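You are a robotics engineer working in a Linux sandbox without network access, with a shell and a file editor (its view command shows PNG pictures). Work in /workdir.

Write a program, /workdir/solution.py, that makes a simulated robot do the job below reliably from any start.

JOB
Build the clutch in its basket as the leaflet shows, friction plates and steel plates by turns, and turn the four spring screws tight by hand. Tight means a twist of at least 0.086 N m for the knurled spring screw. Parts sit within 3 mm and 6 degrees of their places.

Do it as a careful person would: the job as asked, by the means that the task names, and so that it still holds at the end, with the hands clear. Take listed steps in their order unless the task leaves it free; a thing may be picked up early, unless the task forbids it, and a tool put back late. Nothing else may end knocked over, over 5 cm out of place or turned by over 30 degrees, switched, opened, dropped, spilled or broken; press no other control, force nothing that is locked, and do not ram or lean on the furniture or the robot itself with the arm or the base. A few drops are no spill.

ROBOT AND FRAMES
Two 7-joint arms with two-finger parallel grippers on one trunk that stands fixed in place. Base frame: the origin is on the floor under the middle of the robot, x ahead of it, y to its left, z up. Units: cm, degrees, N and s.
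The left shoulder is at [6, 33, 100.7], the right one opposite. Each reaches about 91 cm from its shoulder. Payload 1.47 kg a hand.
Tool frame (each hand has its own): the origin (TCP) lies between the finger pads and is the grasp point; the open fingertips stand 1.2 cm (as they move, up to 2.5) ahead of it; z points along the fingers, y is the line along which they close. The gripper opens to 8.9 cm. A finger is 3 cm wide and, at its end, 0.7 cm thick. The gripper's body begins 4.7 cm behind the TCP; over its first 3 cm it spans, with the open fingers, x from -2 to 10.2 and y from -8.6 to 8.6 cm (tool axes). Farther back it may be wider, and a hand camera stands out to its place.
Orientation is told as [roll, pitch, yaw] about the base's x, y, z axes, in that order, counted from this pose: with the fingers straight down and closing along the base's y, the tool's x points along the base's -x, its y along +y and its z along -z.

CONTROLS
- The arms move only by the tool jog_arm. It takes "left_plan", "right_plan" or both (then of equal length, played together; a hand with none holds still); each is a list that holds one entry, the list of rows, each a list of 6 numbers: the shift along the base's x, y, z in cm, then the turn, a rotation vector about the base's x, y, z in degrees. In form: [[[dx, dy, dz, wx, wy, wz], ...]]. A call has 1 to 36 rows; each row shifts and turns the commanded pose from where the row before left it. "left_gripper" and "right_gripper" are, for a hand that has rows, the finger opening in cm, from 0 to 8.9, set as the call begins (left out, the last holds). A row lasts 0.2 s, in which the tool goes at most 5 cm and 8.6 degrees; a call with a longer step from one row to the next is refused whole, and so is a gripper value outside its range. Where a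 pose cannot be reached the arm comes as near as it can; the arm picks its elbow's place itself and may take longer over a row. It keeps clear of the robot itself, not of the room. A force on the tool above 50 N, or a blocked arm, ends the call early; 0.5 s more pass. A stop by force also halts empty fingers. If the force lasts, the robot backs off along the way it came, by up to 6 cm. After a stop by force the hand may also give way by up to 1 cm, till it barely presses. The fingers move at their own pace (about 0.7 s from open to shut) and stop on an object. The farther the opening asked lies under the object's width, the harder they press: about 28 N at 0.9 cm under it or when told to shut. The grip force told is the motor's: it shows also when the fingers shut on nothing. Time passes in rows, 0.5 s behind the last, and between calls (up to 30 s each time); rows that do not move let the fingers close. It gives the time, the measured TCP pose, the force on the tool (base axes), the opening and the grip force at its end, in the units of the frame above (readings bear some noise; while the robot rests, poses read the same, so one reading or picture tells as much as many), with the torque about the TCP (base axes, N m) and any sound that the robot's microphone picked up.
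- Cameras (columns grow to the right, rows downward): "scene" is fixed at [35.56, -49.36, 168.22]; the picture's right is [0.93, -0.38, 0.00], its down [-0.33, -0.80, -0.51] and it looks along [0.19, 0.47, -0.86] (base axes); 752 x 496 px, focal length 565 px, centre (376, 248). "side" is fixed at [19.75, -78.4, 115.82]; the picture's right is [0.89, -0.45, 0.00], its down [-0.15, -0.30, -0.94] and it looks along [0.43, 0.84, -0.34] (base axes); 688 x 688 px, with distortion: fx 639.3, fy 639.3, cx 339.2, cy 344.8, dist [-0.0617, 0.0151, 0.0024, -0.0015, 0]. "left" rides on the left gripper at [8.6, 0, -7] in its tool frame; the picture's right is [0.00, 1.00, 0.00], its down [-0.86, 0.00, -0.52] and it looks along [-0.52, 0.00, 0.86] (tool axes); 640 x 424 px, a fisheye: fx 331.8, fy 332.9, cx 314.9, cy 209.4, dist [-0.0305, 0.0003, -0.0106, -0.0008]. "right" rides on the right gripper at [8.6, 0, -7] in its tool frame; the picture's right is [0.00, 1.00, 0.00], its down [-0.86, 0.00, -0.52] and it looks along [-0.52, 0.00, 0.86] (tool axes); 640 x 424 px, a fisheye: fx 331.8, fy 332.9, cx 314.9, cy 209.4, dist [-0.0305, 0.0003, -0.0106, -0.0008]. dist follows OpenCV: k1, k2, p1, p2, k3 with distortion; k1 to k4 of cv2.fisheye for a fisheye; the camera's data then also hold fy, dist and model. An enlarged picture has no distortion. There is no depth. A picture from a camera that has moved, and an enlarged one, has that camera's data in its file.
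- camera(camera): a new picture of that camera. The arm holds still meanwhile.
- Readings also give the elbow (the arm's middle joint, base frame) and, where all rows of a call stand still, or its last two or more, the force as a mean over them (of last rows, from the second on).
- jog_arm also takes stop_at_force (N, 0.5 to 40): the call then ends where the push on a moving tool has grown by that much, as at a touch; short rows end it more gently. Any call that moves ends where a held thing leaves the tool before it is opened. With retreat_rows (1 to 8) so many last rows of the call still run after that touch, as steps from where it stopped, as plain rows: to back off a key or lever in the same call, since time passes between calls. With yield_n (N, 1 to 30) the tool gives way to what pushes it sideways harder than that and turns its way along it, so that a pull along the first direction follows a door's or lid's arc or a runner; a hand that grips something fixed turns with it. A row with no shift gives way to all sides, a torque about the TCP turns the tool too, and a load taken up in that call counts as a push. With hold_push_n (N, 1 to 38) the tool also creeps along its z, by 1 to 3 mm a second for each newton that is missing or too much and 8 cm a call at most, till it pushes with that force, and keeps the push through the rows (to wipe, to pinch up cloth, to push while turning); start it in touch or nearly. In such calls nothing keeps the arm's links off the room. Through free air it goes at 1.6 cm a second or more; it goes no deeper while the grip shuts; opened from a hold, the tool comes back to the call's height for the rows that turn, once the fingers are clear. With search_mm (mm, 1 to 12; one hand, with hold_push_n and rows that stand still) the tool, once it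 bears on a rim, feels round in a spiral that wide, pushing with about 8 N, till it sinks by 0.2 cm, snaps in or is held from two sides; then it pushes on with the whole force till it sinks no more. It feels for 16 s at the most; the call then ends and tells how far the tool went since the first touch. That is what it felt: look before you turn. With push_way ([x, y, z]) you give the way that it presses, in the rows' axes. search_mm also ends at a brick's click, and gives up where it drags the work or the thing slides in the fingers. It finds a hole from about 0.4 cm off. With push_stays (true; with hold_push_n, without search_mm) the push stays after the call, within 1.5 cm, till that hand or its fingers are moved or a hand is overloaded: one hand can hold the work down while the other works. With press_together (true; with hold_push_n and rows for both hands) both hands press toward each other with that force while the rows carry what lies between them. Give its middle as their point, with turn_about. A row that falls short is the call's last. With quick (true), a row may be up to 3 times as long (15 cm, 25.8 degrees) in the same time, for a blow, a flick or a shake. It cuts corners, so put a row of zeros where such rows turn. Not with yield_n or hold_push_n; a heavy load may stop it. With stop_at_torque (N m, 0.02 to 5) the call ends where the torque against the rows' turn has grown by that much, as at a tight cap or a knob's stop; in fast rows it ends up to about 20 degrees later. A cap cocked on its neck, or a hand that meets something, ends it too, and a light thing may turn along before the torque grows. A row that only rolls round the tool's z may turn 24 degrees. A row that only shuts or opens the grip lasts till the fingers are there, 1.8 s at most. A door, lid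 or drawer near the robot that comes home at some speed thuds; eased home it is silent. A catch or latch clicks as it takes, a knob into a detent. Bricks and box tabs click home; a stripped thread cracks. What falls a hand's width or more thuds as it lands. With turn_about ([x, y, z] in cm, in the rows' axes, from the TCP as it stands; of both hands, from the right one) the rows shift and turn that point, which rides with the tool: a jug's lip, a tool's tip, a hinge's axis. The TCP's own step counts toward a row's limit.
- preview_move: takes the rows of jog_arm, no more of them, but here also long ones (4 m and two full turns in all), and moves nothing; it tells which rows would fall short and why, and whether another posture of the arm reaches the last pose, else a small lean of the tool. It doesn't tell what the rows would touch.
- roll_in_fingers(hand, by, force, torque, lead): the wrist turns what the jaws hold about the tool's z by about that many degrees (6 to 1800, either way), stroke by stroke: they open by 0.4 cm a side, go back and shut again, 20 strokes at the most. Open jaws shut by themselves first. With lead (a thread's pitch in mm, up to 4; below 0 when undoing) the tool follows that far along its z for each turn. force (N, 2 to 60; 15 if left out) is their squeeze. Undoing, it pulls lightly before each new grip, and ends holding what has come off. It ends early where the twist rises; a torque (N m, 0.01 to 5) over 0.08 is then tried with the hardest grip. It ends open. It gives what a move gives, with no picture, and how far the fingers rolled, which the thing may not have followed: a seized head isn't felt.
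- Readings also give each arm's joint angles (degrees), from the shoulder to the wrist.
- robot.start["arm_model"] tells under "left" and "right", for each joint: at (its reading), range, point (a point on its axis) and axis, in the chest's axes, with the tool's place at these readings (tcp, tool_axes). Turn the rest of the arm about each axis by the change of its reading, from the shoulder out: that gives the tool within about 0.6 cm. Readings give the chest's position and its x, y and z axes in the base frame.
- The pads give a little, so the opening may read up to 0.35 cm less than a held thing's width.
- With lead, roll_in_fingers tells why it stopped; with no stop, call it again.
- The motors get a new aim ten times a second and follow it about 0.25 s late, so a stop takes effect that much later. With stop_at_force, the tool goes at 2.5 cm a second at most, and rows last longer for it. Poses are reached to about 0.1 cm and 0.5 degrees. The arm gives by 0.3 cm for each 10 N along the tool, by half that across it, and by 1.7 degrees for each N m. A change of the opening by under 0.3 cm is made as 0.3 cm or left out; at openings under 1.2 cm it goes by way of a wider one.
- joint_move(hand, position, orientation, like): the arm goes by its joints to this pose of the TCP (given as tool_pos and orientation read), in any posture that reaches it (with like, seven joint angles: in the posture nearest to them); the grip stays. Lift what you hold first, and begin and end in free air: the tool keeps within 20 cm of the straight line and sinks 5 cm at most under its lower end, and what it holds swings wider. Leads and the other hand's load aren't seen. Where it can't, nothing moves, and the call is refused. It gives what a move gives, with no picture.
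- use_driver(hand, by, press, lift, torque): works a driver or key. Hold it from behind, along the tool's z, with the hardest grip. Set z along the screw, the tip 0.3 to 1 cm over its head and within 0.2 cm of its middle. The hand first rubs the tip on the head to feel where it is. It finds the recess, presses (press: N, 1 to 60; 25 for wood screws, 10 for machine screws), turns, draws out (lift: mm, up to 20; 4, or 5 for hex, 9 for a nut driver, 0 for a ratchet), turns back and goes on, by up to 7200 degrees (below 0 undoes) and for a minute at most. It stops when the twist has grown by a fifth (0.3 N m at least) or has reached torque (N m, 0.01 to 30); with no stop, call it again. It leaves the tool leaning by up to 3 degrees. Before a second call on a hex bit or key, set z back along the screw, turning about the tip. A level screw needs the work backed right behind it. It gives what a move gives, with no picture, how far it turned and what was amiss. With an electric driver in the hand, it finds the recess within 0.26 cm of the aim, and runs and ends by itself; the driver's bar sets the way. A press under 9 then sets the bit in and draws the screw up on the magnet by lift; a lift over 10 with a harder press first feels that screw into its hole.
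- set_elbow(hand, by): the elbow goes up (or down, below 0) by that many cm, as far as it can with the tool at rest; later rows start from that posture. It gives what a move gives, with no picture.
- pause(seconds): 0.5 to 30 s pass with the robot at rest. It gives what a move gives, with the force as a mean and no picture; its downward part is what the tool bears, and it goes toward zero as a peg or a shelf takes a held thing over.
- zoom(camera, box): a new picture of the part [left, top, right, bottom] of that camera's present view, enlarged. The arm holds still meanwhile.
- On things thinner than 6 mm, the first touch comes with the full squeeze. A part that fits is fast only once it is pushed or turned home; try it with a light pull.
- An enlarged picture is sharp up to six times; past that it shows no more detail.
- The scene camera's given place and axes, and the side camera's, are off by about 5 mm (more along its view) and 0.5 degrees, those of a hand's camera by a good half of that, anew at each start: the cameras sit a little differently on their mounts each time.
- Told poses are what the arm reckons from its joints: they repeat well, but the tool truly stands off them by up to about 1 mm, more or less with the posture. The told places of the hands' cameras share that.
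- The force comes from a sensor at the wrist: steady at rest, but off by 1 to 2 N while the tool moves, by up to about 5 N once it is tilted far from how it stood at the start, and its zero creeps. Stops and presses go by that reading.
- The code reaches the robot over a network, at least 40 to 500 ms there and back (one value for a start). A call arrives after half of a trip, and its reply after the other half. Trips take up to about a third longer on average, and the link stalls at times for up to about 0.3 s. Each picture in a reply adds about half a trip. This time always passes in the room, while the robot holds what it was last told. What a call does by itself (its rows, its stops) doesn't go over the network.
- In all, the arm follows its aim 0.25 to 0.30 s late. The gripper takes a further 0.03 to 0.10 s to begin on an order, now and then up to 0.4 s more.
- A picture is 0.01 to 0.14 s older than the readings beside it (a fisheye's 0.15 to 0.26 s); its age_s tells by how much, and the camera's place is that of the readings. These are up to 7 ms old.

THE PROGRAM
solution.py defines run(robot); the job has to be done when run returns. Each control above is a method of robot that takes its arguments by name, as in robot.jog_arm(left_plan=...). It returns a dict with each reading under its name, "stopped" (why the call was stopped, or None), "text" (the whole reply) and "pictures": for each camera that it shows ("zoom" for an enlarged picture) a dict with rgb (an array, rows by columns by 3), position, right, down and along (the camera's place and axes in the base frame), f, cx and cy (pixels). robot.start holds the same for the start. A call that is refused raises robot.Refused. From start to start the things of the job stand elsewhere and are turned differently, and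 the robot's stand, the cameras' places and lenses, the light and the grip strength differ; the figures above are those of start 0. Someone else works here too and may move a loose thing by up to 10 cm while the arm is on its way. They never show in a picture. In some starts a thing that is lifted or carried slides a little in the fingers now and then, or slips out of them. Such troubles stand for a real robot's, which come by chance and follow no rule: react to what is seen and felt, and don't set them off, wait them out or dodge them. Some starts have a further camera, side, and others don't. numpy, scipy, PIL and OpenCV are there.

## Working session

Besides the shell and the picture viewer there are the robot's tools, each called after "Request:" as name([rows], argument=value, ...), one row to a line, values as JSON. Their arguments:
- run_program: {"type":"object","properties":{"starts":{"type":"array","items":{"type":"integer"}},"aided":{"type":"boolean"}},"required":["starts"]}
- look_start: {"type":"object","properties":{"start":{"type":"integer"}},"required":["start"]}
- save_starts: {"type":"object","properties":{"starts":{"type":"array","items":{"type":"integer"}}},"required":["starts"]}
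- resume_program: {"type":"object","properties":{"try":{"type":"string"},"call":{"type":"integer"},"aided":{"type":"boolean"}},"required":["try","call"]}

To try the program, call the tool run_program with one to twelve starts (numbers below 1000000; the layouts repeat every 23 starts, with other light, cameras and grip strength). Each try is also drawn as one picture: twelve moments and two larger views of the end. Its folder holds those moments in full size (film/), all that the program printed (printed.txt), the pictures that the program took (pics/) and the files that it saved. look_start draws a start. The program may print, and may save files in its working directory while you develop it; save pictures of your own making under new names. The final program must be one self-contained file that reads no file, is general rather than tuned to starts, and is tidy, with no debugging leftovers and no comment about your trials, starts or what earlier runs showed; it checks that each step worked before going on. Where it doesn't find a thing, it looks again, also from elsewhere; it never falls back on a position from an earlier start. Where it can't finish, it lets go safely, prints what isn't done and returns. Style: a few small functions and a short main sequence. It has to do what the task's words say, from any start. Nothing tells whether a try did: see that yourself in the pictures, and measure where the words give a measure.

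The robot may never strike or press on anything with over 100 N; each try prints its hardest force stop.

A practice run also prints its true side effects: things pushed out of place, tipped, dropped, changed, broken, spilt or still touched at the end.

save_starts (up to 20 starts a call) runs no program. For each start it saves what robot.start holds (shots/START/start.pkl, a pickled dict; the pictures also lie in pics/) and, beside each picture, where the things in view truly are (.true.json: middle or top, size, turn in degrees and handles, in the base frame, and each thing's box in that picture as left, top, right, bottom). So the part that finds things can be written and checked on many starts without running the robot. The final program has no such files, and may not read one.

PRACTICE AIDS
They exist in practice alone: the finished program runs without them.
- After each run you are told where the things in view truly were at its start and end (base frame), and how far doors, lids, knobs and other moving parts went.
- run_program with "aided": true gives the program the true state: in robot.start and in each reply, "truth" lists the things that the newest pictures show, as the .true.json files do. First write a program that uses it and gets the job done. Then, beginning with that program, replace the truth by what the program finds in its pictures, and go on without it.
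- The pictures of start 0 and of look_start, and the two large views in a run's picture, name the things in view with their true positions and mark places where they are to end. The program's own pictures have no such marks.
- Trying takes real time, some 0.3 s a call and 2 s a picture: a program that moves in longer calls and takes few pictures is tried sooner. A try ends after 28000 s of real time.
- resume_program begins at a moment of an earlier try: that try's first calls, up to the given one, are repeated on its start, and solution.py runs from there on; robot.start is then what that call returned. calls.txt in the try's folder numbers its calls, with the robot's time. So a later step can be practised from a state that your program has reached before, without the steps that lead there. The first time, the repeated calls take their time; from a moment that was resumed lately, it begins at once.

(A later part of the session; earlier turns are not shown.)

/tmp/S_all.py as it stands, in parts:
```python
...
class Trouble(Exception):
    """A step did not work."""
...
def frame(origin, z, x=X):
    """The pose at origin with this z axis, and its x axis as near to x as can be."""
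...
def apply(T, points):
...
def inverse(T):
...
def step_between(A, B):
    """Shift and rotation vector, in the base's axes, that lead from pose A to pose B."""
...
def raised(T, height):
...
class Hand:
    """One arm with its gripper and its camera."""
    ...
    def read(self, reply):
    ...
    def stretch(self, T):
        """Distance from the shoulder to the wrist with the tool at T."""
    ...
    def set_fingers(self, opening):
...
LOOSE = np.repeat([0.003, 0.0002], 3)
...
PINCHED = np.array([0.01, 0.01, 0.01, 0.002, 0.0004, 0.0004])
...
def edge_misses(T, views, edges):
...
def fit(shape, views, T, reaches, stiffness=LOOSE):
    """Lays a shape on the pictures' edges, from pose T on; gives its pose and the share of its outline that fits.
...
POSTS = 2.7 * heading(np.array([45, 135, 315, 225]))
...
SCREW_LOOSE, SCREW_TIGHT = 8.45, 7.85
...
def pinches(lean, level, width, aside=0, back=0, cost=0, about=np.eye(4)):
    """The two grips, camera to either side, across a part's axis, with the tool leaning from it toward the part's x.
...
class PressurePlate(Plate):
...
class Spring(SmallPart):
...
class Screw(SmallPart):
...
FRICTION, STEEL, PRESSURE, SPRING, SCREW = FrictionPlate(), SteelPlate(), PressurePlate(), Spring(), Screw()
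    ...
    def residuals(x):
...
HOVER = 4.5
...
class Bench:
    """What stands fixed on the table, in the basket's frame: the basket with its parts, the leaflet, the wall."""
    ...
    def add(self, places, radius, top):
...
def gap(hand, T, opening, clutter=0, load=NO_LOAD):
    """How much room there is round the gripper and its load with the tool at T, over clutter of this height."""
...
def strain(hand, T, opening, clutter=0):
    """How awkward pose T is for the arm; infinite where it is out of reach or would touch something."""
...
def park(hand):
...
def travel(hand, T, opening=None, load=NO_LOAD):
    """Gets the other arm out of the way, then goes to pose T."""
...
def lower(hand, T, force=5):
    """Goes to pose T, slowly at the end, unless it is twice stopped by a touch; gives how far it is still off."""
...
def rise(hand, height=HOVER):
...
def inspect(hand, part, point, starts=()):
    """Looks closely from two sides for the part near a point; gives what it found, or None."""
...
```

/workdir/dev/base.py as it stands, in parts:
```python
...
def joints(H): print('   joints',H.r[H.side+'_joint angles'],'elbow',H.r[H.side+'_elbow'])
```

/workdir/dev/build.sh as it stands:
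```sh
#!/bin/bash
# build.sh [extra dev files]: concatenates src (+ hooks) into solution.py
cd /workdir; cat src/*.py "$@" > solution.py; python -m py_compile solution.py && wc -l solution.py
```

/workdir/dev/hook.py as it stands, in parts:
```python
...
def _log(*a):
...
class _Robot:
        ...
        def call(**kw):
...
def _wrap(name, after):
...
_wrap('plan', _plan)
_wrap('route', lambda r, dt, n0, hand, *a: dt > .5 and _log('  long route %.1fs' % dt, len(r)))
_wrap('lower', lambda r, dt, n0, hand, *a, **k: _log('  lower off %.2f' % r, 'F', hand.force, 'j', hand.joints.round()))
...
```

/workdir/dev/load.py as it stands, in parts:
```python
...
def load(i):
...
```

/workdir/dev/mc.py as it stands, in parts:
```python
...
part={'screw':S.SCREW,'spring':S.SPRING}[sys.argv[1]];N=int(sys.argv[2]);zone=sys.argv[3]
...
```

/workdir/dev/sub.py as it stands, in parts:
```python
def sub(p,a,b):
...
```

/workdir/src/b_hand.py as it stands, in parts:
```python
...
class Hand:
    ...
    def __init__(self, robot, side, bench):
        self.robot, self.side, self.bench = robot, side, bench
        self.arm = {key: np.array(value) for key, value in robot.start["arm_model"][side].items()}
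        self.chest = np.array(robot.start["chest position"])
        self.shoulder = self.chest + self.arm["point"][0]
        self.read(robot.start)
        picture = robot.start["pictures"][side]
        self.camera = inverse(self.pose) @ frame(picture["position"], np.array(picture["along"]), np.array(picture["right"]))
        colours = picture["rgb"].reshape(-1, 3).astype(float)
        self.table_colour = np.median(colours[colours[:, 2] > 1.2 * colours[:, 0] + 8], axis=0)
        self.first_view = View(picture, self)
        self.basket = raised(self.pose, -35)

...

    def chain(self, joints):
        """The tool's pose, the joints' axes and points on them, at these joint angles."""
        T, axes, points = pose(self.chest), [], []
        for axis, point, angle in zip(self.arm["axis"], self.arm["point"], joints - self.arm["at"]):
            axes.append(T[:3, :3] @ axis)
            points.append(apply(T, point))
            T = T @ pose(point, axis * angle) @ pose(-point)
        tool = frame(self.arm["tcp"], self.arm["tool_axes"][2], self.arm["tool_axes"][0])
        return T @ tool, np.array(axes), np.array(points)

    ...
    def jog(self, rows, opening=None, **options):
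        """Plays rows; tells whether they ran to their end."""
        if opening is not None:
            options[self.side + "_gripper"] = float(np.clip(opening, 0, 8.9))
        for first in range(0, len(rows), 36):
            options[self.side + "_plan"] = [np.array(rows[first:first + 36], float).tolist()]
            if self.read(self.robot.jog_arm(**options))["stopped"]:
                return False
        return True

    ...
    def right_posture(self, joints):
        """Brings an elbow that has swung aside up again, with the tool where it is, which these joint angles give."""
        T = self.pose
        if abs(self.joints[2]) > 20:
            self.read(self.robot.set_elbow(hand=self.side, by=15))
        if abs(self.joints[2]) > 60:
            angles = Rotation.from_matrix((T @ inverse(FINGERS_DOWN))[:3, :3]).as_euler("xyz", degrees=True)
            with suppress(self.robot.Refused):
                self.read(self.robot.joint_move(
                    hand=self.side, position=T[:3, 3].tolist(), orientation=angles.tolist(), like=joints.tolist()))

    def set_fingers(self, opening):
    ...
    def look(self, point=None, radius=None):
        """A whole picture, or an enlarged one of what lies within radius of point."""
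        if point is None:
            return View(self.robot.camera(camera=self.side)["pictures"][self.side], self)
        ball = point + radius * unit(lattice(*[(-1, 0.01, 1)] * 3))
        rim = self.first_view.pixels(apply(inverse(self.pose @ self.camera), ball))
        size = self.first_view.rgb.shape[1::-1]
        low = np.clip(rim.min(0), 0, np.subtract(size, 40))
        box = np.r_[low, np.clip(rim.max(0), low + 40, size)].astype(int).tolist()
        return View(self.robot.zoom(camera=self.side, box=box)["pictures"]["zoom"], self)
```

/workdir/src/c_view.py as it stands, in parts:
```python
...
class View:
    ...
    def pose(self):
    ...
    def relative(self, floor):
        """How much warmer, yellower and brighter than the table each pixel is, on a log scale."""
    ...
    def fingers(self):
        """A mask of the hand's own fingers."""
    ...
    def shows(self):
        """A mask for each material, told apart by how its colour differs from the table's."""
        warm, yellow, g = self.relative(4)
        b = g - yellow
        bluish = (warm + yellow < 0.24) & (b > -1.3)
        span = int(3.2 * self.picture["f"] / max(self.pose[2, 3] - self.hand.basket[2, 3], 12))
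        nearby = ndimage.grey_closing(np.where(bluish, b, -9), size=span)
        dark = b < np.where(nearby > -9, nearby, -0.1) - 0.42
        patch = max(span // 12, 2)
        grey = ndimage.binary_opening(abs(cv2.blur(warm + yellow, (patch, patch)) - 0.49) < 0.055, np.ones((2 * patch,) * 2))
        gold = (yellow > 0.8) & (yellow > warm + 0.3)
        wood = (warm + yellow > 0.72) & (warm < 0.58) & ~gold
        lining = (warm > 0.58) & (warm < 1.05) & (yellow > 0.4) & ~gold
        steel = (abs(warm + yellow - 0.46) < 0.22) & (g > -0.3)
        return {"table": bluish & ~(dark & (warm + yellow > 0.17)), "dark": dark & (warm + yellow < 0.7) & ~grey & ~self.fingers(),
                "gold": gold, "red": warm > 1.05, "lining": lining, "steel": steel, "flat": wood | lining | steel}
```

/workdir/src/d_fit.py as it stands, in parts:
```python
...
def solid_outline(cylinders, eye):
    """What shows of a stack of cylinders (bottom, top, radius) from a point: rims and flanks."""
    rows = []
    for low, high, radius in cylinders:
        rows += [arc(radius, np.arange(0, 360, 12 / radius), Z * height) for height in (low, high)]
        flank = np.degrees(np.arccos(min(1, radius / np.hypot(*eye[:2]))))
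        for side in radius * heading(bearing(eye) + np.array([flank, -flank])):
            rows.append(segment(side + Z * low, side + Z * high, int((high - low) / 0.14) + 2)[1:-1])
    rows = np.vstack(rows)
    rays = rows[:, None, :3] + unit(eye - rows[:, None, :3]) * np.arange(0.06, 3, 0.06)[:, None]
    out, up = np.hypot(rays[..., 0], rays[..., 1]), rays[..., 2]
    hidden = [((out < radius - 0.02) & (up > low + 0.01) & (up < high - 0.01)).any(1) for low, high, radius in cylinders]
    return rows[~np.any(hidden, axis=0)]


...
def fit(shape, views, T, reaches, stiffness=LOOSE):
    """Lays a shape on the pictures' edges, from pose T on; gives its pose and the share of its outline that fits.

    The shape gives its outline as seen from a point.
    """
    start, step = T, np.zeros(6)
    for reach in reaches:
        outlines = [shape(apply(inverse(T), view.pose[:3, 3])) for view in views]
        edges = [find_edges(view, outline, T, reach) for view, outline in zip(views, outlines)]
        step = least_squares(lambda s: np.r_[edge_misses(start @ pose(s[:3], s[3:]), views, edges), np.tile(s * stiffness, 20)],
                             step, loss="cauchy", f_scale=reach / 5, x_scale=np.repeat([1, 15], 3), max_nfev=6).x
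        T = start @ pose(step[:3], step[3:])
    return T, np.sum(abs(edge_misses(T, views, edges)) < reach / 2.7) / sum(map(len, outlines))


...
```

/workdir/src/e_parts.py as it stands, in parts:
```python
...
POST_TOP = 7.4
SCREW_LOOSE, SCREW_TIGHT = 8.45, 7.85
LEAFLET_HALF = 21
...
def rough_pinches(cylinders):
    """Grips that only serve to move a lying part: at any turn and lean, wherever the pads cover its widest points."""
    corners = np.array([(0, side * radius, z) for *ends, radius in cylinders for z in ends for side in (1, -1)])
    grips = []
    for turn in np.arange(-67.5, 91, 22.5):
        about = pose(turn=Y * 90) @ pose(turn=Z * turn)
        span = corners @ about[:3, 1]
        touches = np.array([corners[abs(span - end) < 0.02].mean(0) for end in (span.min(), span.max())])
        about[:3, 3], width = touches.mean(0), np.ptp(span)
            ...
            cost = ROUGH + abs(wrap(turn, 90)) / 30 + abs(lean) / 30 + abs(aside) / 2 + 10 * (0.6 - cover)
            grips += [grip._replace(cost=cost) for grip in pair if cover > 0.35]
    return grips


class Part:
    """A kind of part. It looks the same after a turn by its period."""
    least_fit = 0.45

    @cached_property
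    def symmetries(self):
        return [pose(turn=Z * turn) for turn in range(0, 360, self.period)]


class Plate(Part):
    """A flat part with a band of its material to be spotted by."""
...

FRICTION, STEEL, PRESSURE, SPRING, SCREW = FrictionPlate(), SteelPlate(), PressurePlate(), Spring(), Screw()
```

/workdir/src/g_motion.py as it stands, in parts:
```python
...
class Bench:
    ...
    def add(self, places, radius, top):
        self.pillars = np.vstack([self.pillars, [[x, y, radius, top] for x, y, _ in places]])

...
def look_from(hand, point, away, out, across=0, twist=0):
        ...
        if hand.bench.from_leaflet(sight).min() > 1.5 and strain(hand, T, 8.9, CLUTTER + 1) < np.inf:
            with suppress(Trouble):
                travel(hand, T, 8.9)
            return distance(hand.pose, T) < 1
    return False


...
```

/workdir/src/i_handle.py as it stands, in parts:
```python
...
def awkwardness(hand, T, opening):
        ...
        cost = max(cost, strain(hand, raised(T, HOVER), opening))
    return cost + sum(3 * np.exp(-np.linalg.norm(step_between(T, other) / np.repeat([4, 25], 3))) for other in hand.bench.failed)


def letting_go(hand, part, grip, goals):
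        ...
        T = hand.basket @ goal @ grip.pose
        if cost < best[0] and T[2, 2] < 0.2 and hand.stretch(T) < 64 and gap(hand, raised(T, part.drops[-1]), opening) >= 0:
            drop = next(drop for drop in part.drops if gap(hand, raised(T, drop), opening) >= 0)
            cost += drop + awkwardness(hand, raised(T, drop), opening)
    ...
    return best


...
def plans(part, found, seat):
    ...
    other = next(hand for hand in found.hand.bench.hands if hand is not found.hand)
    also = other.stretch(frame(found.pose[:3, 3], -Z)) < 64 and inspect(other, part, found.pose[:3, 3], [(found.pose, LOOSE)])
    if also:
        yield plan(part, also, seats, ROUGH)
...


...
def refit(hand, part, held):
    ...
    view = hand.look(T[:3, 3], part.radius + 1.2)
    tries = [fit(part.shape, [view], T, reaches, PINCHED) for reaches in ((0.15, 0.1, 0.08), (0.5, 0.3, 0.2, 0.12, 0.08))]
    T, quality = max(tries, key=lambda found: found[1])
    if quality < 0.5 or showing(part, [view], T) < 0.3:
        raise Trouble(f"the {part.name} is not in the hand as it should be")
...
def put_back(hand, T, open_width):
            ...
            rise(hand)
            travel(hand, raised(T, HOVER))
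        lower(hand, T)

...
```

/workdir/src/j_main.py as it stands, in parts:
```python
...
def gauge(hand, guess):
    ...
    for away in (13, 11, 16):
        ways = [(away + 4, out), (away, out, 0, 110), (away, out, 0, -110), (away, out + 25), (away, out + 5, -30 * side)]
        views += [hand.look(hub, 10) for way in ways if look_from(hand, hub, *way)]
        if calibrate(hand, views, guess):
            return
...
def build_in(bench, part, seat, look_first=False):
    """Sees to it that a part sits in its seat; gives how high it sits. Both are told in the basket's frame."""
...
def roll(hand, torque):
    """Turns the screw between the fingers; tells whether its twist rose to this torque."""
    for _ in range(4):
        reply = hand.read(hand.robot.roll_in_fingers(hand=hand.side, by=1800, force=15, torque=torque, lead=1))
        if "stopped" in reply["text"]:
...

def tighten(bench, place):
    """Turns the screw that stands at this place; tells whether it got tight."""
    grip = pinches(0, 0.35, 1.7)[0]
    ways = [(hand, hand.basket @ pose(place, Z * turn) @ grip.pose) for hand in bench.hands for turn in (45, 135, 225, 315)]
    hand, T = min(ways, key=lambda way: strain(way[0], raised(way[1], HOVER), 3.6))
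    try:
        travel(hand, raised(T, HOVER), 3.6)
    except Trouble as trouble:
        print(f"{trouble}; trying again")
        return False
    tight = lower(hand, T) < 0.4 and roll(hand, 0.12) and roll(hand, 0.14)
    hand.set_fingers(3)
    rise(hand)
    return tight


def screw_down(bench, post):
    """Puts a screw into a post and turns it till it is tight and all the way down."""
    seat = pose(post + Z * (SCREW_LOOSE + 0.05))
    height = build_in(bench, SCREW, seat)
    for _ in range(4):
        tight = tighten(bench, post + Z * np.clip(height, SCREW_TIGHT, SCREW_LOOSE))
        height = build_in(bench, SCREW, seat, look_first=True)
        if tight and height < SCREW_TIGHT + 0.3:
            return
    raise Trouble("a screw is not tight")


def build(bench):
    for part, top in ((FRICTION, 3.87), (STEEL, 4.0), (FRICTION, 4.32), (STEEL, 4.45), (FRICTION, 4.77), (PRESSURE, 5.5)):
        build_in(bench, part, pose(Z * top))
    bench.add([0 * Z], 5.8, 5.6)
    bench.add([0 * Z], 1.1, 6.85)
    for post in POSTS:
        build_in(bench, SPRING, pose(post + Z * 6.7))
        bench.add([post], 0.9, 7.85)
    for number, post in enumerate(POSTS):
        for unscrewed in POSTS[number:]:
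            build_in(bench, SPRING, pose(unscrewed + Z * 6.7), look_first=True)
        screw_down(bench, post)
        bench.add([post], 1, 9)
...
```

```bash
cd /workdir; cat > /tmp/e.py <<'E'
from sub import *
sub('b','''        self.camera = inverse(self.pose) @ frame(picture["position"], np.array(picture["along"]), np.array(picture["right"]))
''','''        self.camera = inverse(self.pose) @ frame(*(np.array(picture[key]) for key in ("position", "along", "right")))
''')
sub('b','''    def chain(self, joints):''','''    def call(self, control, **arguments):
        try:
            return getattr(self.robot, control)(**arguments)
        except self.robot.Refused as refusal:
            raise Trouble(f"{control} was refused ({refusal})") from refusal

    def chain(self, joints):''')
sub('b','self.read(self.robot.jog_arm(**options))','self.read(self.call("jog_arm", **options))')
sub('b','self.read(self.robot.set_elbow(hand=self.side, by=15))','self.read(self.call("set_elbow", hand=self.side, by=15))')
sub('b','''            with suppress(self.robot.Refused):
                self.read(self.robot.joint_move(
                    hand=self.side, position=T[:3, 3].tolist(), orientation=angles.tolist(), like=joints.tolist()))
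''','''            with suppress(Trouble):
                self.read(self.call("joint_move", hand=self.side, position=T[:3, 3].tolist(),
                                    orientation=angles.tolist(), like=joints.tolist()))
''')
sub('b','self.robot.camera(camera=self.side)','self.call("camera", camera=self.side)')
sub('b','self.robot.zoom(camera=self.side, box=box)','self.call("zoom", camera=self.side, box=box)')
sub('b','''"""Brings an elbow that has swung aside up again, with the tool where it is, which these joint angles give."""''','''"""Brings an elbow that has swung aside up again; these joint angles give the tool's pose with it up."""''')
sub('j','hand.read(hand.robot.roll_in_fingers(hand=hand.side,','hand.read(hand.call("roll_in_fingers", hand=hand.side,')
s=open('/workdir/src/c_view.py').read()
a=s.index('        warm, yellow, g = self.relative(4)');b=s.index('"flat": wood | lining | steel}')+len('"flat": wood | lining | steel}')
s=s[:a]+'''        warm, yellow, green = self.relative(4)
        blue, hue = green - yellow, warm + yellow
        bluish = (hue < 0.24) & (blue > -1.3)
        span = int(3.2 * self.picture["f"] / max(self.pose[2, 3] - self.hand.basket[2, 3], 12))
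        table_nearby = ndimage.grey_closing(np.where(bluish, blue, -9), size=span)
        dark = blue < np.where(table_nearby > -9, table_nearby, -0.1) - 0.42
        patch = np.full(2, max(span // 12, 2))
        plain_grey = ndimage.binary_opening(abs(cv2.blur(hue, patch) - 0.49) < 0.055, np.ones(2 * patch))
        gold = (yellow > 0.8) & (yellow > warm + 0.3)
        wood = (hue > 0.72) & (warm < 0.58) & ~gold
        lining = (warm > 0.58) & (warm < 1.05) & (yellow > 0.4) & ~gold
        steel = (abs(hue - 0.46) < 0.22) & (green > -0.3)
        return {"table": bluish & ~(dark & (hue > 0.17)), "dark": dark & (hue < 0.7) & ~plain_grey & ~self.fingers(),
                "gold": gold, "red": warm > 1.05, "lining": lining, "steel": steel, "flat": wood | lining | steel}'''+s[b:]
open('/workdir/src/c_view.py','w').write(s)
sub('d','''    hidden = [((out < radius - 0.02) & (up > low + 0.01) & (up < high - 0.01)).any(1) for low, high, radius in cylinders]
    return rows[~np.any(hidden, axis=0)]''','''    inside = [(out < radius - 0.02) & (up > low + 0.01) & (up < high - 0.01) for low, high, radius in cylinders]
    return rows[~np.any(inside, axis=(0, 2))]''')
sub('d','''    start, step = T, np.zeros(6)
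    for reach''','''    def residuals(step):
        return np.r_[edge_misses(start @ pose(step[:3], step[3:]), views, edges), np.tile(step * stiffness, 20)]

    start, step = T, np.zeros(6)
    for reach''')
sub('d','''        step = least_squares(lambda s: np.r_[edge_misses(start @ pose(s[:3], s[3:]), views, edges), np.tile(s * stiffness, 20)],
                             step, loss="cauchy", f_scale=reach / 5, x_scale=np.repeat([1, 15], 3), max_nfev=6).x''','''        step = least_squares(residuals, step, loss="cauchy", f_scale=reach / 5, x_scale=[1, 1, 1, 15, 15, 15],
                             max_nfev=6).x''')
sub('i','''    return cost + sum(3 * np.exp(-np.linalg.norm(step_between(T, other) / np.repeat([4, 25], 3))) for other in hand.bench.failed)''',
'''    apart = [np.linalg.norm(step_between(T, other) / np.repeat([4, 25], 3)) for other in hand.bench.failed]
    return cost + 3 * np.exp(np.negative(apart)).sum()''')
sub('i','''        if cost < best[0] and T[2, 2] < 0.2 and hand.stretch(T) < 64 and gap(hand, raised(T, part.drops[-1]), opening) >= 0:
''','''        in_reach = cost < best[0] and T[2, 2] < 0.2 and hand.stretch(T) < 64
        if in_reach and gap(hand, raised(T, part.drops[-1]), opening) >= 0:
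''')
sub('i','''    also = other.stretch(frame(found.pose[:3, 3], -Z)) < 64 and inspect(other, part, found.pose[:3, 3], [(found.pose, LOOSE)])
''','''    point = found.pose[:3, 3]
    also = other.stretch(frame(point, -Z)) < 64 and inspect(other, part, point, [(found.pose, LOOSE)])
''')
sub('i','''    tries = [fit(part.shape, [view], T, reaches, PINCHED) for reaches in ((0.15, 0.1, 0.08), (0.5, 0.3, 0.2, 0.12, 0.08))]
    T, quality = max(tries, key=lambda found: found[1])
''','''    near, far = (0.15, 0.1, 0.08), (0.5, 0.3, 0.2, 0.12, 0.08)
    T, quality = max((fit(part.shape, [view], T, reaches, PINCHED) for reaches in (near, far)), key=lambda f: f[1])
''')
sub('i','''            travel(hand, raised(T, HOVER))
        lower(hand, T)''','''            with suppress(Trouble):
                travel(hand, raised(T, HOVER))
        lower(hand, T)''')
sub('j','''        ways = [(away + 4, out), (away, out, 0, 110), (away, out, 0, -110), (away, out + 25), (away, out + 5, -30 * side)]
''','''        ways = [(away + 4, out), (away, out, 0, 110), (away, out, 0, -110),
                (away, out + 25), (away, out + 5, -30 * side)]
''')
s=open('/workdir/src/j_main.py').read()
s=s[:s.index('def tighten')]+'''def tighten(bench, place):
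    """Turns the screw that stands at this place; tells whether it got tight."""
    grips = [pose(place, Z * turn) @ pinches(0, 0.35, 1.7)[0].pose for turn in (45, 135, 225, 315)]
    ways = [(hand, hand.basket @ grip) for hand in bench.hands for grip in grips]
    hand, T = min(ways, key=lambda way: strain(way[0], raised(way[1], HOVER), 3.6))
    try:
        travel(hand, raised(T, HOVER), 3.6)
        return lower(hand, T) < 0.4 and roll(hand, 0.12) and roll(hand, 0.14)
    except Trouble as trouble:
        print(f"{trouble}; trying again")
        return False
    finally:
        hand.set_fingers(3)
        rise(hand)


def lay_plate(bench, part, top):
    build_in(bench, part, pose(Z * top))
    if part is PRESSURE:
        bench.add([0 * Z], 5.8, 5.6)
        bench.add([0 * Z], 1.1, 6.85)


def set_spring(bench, post, look_first=False):
    build_in(bench, SPRING, pose(post + Z * SPRING_SEATED), look_first)
    bench.add([post], 0.9, 7.85)


def set_screw(bench, post, *later_posts):
    """Makes sure that the bare springs still sit, puts a screw in and turns it till it is tight and all the way down."""
    for bare in (post, *later_posts):
        set_spring(bench, bare, look_first=True)
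    seat = pose(post + Z * (SCREW_LOOSE + 0.05))
    height = build_in(bench, SCREW, seat)
    for _ in range(4):
        tight = tighten(bench, post + Z * np.clip(height, SCREW_TIGHT, SCREW_LOOSE))
        height = build_in(bench, SCREW, seat, look_first=True)
        if tight and height < SCREW_TIGHT + 0.3:
            bench.add([post], 1, 9)
            return
    raise Trouble("a screw is not tight")


def run(robot):
    bench = Bench()
    bench.hands = [Hand(robot, side, bench) for side in ("left", "right")]
    to_do = [("finding the basket", survey, ())]
    to_do += [(part.name, lay_plate, (part, top)) for part, top in STACK]
    to_do += [(f"spring {n + 1}", set_spring, [POSTS[n]]) for n in range(4)]
    to_do += [(f"screw {n + 1}", set_screw, POSTS[n:]) for n in range(4)]
    try:
        while to_do:
            _, step, arguments = to_do[0]
            step(bench, *arguments)
            del to_do[0]
        print("The clutch is built and its four screws are tight.")
    except Trouble as trouble:
        print(f"Giving up: {trouble}. Not done: {', '.join(name for name, _, _ in to_do)}.")
    for hand in bench.hands:
        with suppress(Trouble):
            park(hand)
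'''
open('/workdir/src/j_main.py','w').write(s)
sub('e','SCREW_LOOSE, SCREW_TIGHT = 8.45, 7.85','SPRING_SEATED, SCREW_LOOSE, SCREW_TIGHT = 6.7, 8.45, 7.85')
sub('e','''PressurePlate(), Spring(), Screw()
''','''PressurePlate(), Spring(), Screw()
STACK = [(FRICTION, 3.87), (STEEL, 4.0), (FRICTION, 4.32), (STEEL, 4.45), (FRICTION, 4.77), (PRESSURE, 5.5)]
''')
sub('e','''    """A kind of part. It looks the same after a turn by its period."""
''','''    """A kind of part.

    period: the turn after which it looks the same; side: the hand on whose side it is laid out
    material, band, face: its colour, the radii between which that shows from above, and points that show it
    radius, hull, covers: its size, points round it, and the radii between which it hides the table
    spread: the angle from which it is viewed to either side; least_fit: the share of its outline that must fit
    approach, hold, release: the fingers' opening, told from the grip's width; drops: heights to let it go from
    """
''')
sub('g','self.pillars = np.vstack([self.pillars, [[x, y, radius, top] for x, y, _ in places]])','self.pillars = np.unique(np.vstack([self.pillars, [[x, y, radius, top] for x, y, _ in places]]), axis=0)')
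sub('dev/hook.py',"_wrap('route', lambda r, dt, n0, hand, *a: dt > .5 and _log('  long route %.1fs' % dt, len(r)))","""def _rt(r, dt, n0, hand, goal, opening, load):
    if len(load) and r:
        P = np.array([apply(inverse(hand.basket) @ T, load.mean(0)) for T in r]); _log('  carry from', P[0], 'min', P.min(0), 'max', P.max(0), 'rows', len(P), 'first out', np.argmax(P[:, 0] < -15))
_wrap('route', _rt)""")
E
dev/py /tmp/e.py; awk 'length>120{print FILENAME":"FNR": "$0}' src/*.py; dev/py dev/cands.py 033_start23 | tail -1; dev/py dev/mc.py screw 40 edge
```

```text
src/j_main.py:104:     """Makes sure that the bare springs still sit, puts a screw in and turns it till it is tight and all the way down."""
true,false,missed,falsefirst {'friction plate': [4, 0, 0, 0], 'steel plate': [2, 0, 0, 0], 'pressure plate': [1, 0, 0, 0], 'spring': [7, 43, 0, 1], 'screw': [7, 0, 0, 0]}
none 64 9 [ 86.28 -15.85] [  6.68 -23.87] 295
none 64 4 [ 88.35 -21.21] [  8.75 -24.  ] 356
edge 2 of 40 [ 3.73  5.13  5.95 10.49] 1.3751117765903473
```

```bash
cd /workdir; sed -i 's/if cover > 0.35\]/if cover > 0.2]/' src/e_parts.py; sed -i 's/"""Makes sure that the bare springs still sit, puts a screw in and turns it till it is tight and all the way down."""/"""Makes sure that the bare springs still sit, puts a screw in and turns it down till it is tight."""/' src/j_main.py; dev/py dev/mc.py screw 40 edge; dev/build.sh dev/hook.py
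```

```text
none 64 9 [ 86.28 -15.85] [  6.68 -23.87] 295
none 64 4 [ 88.35 -21.21] [  8.75 -24.  ] 356
edge 2 of 40 [ 3.73  5.13  5.95 10.49] 1.3417883396148682
1345 solution.py
```

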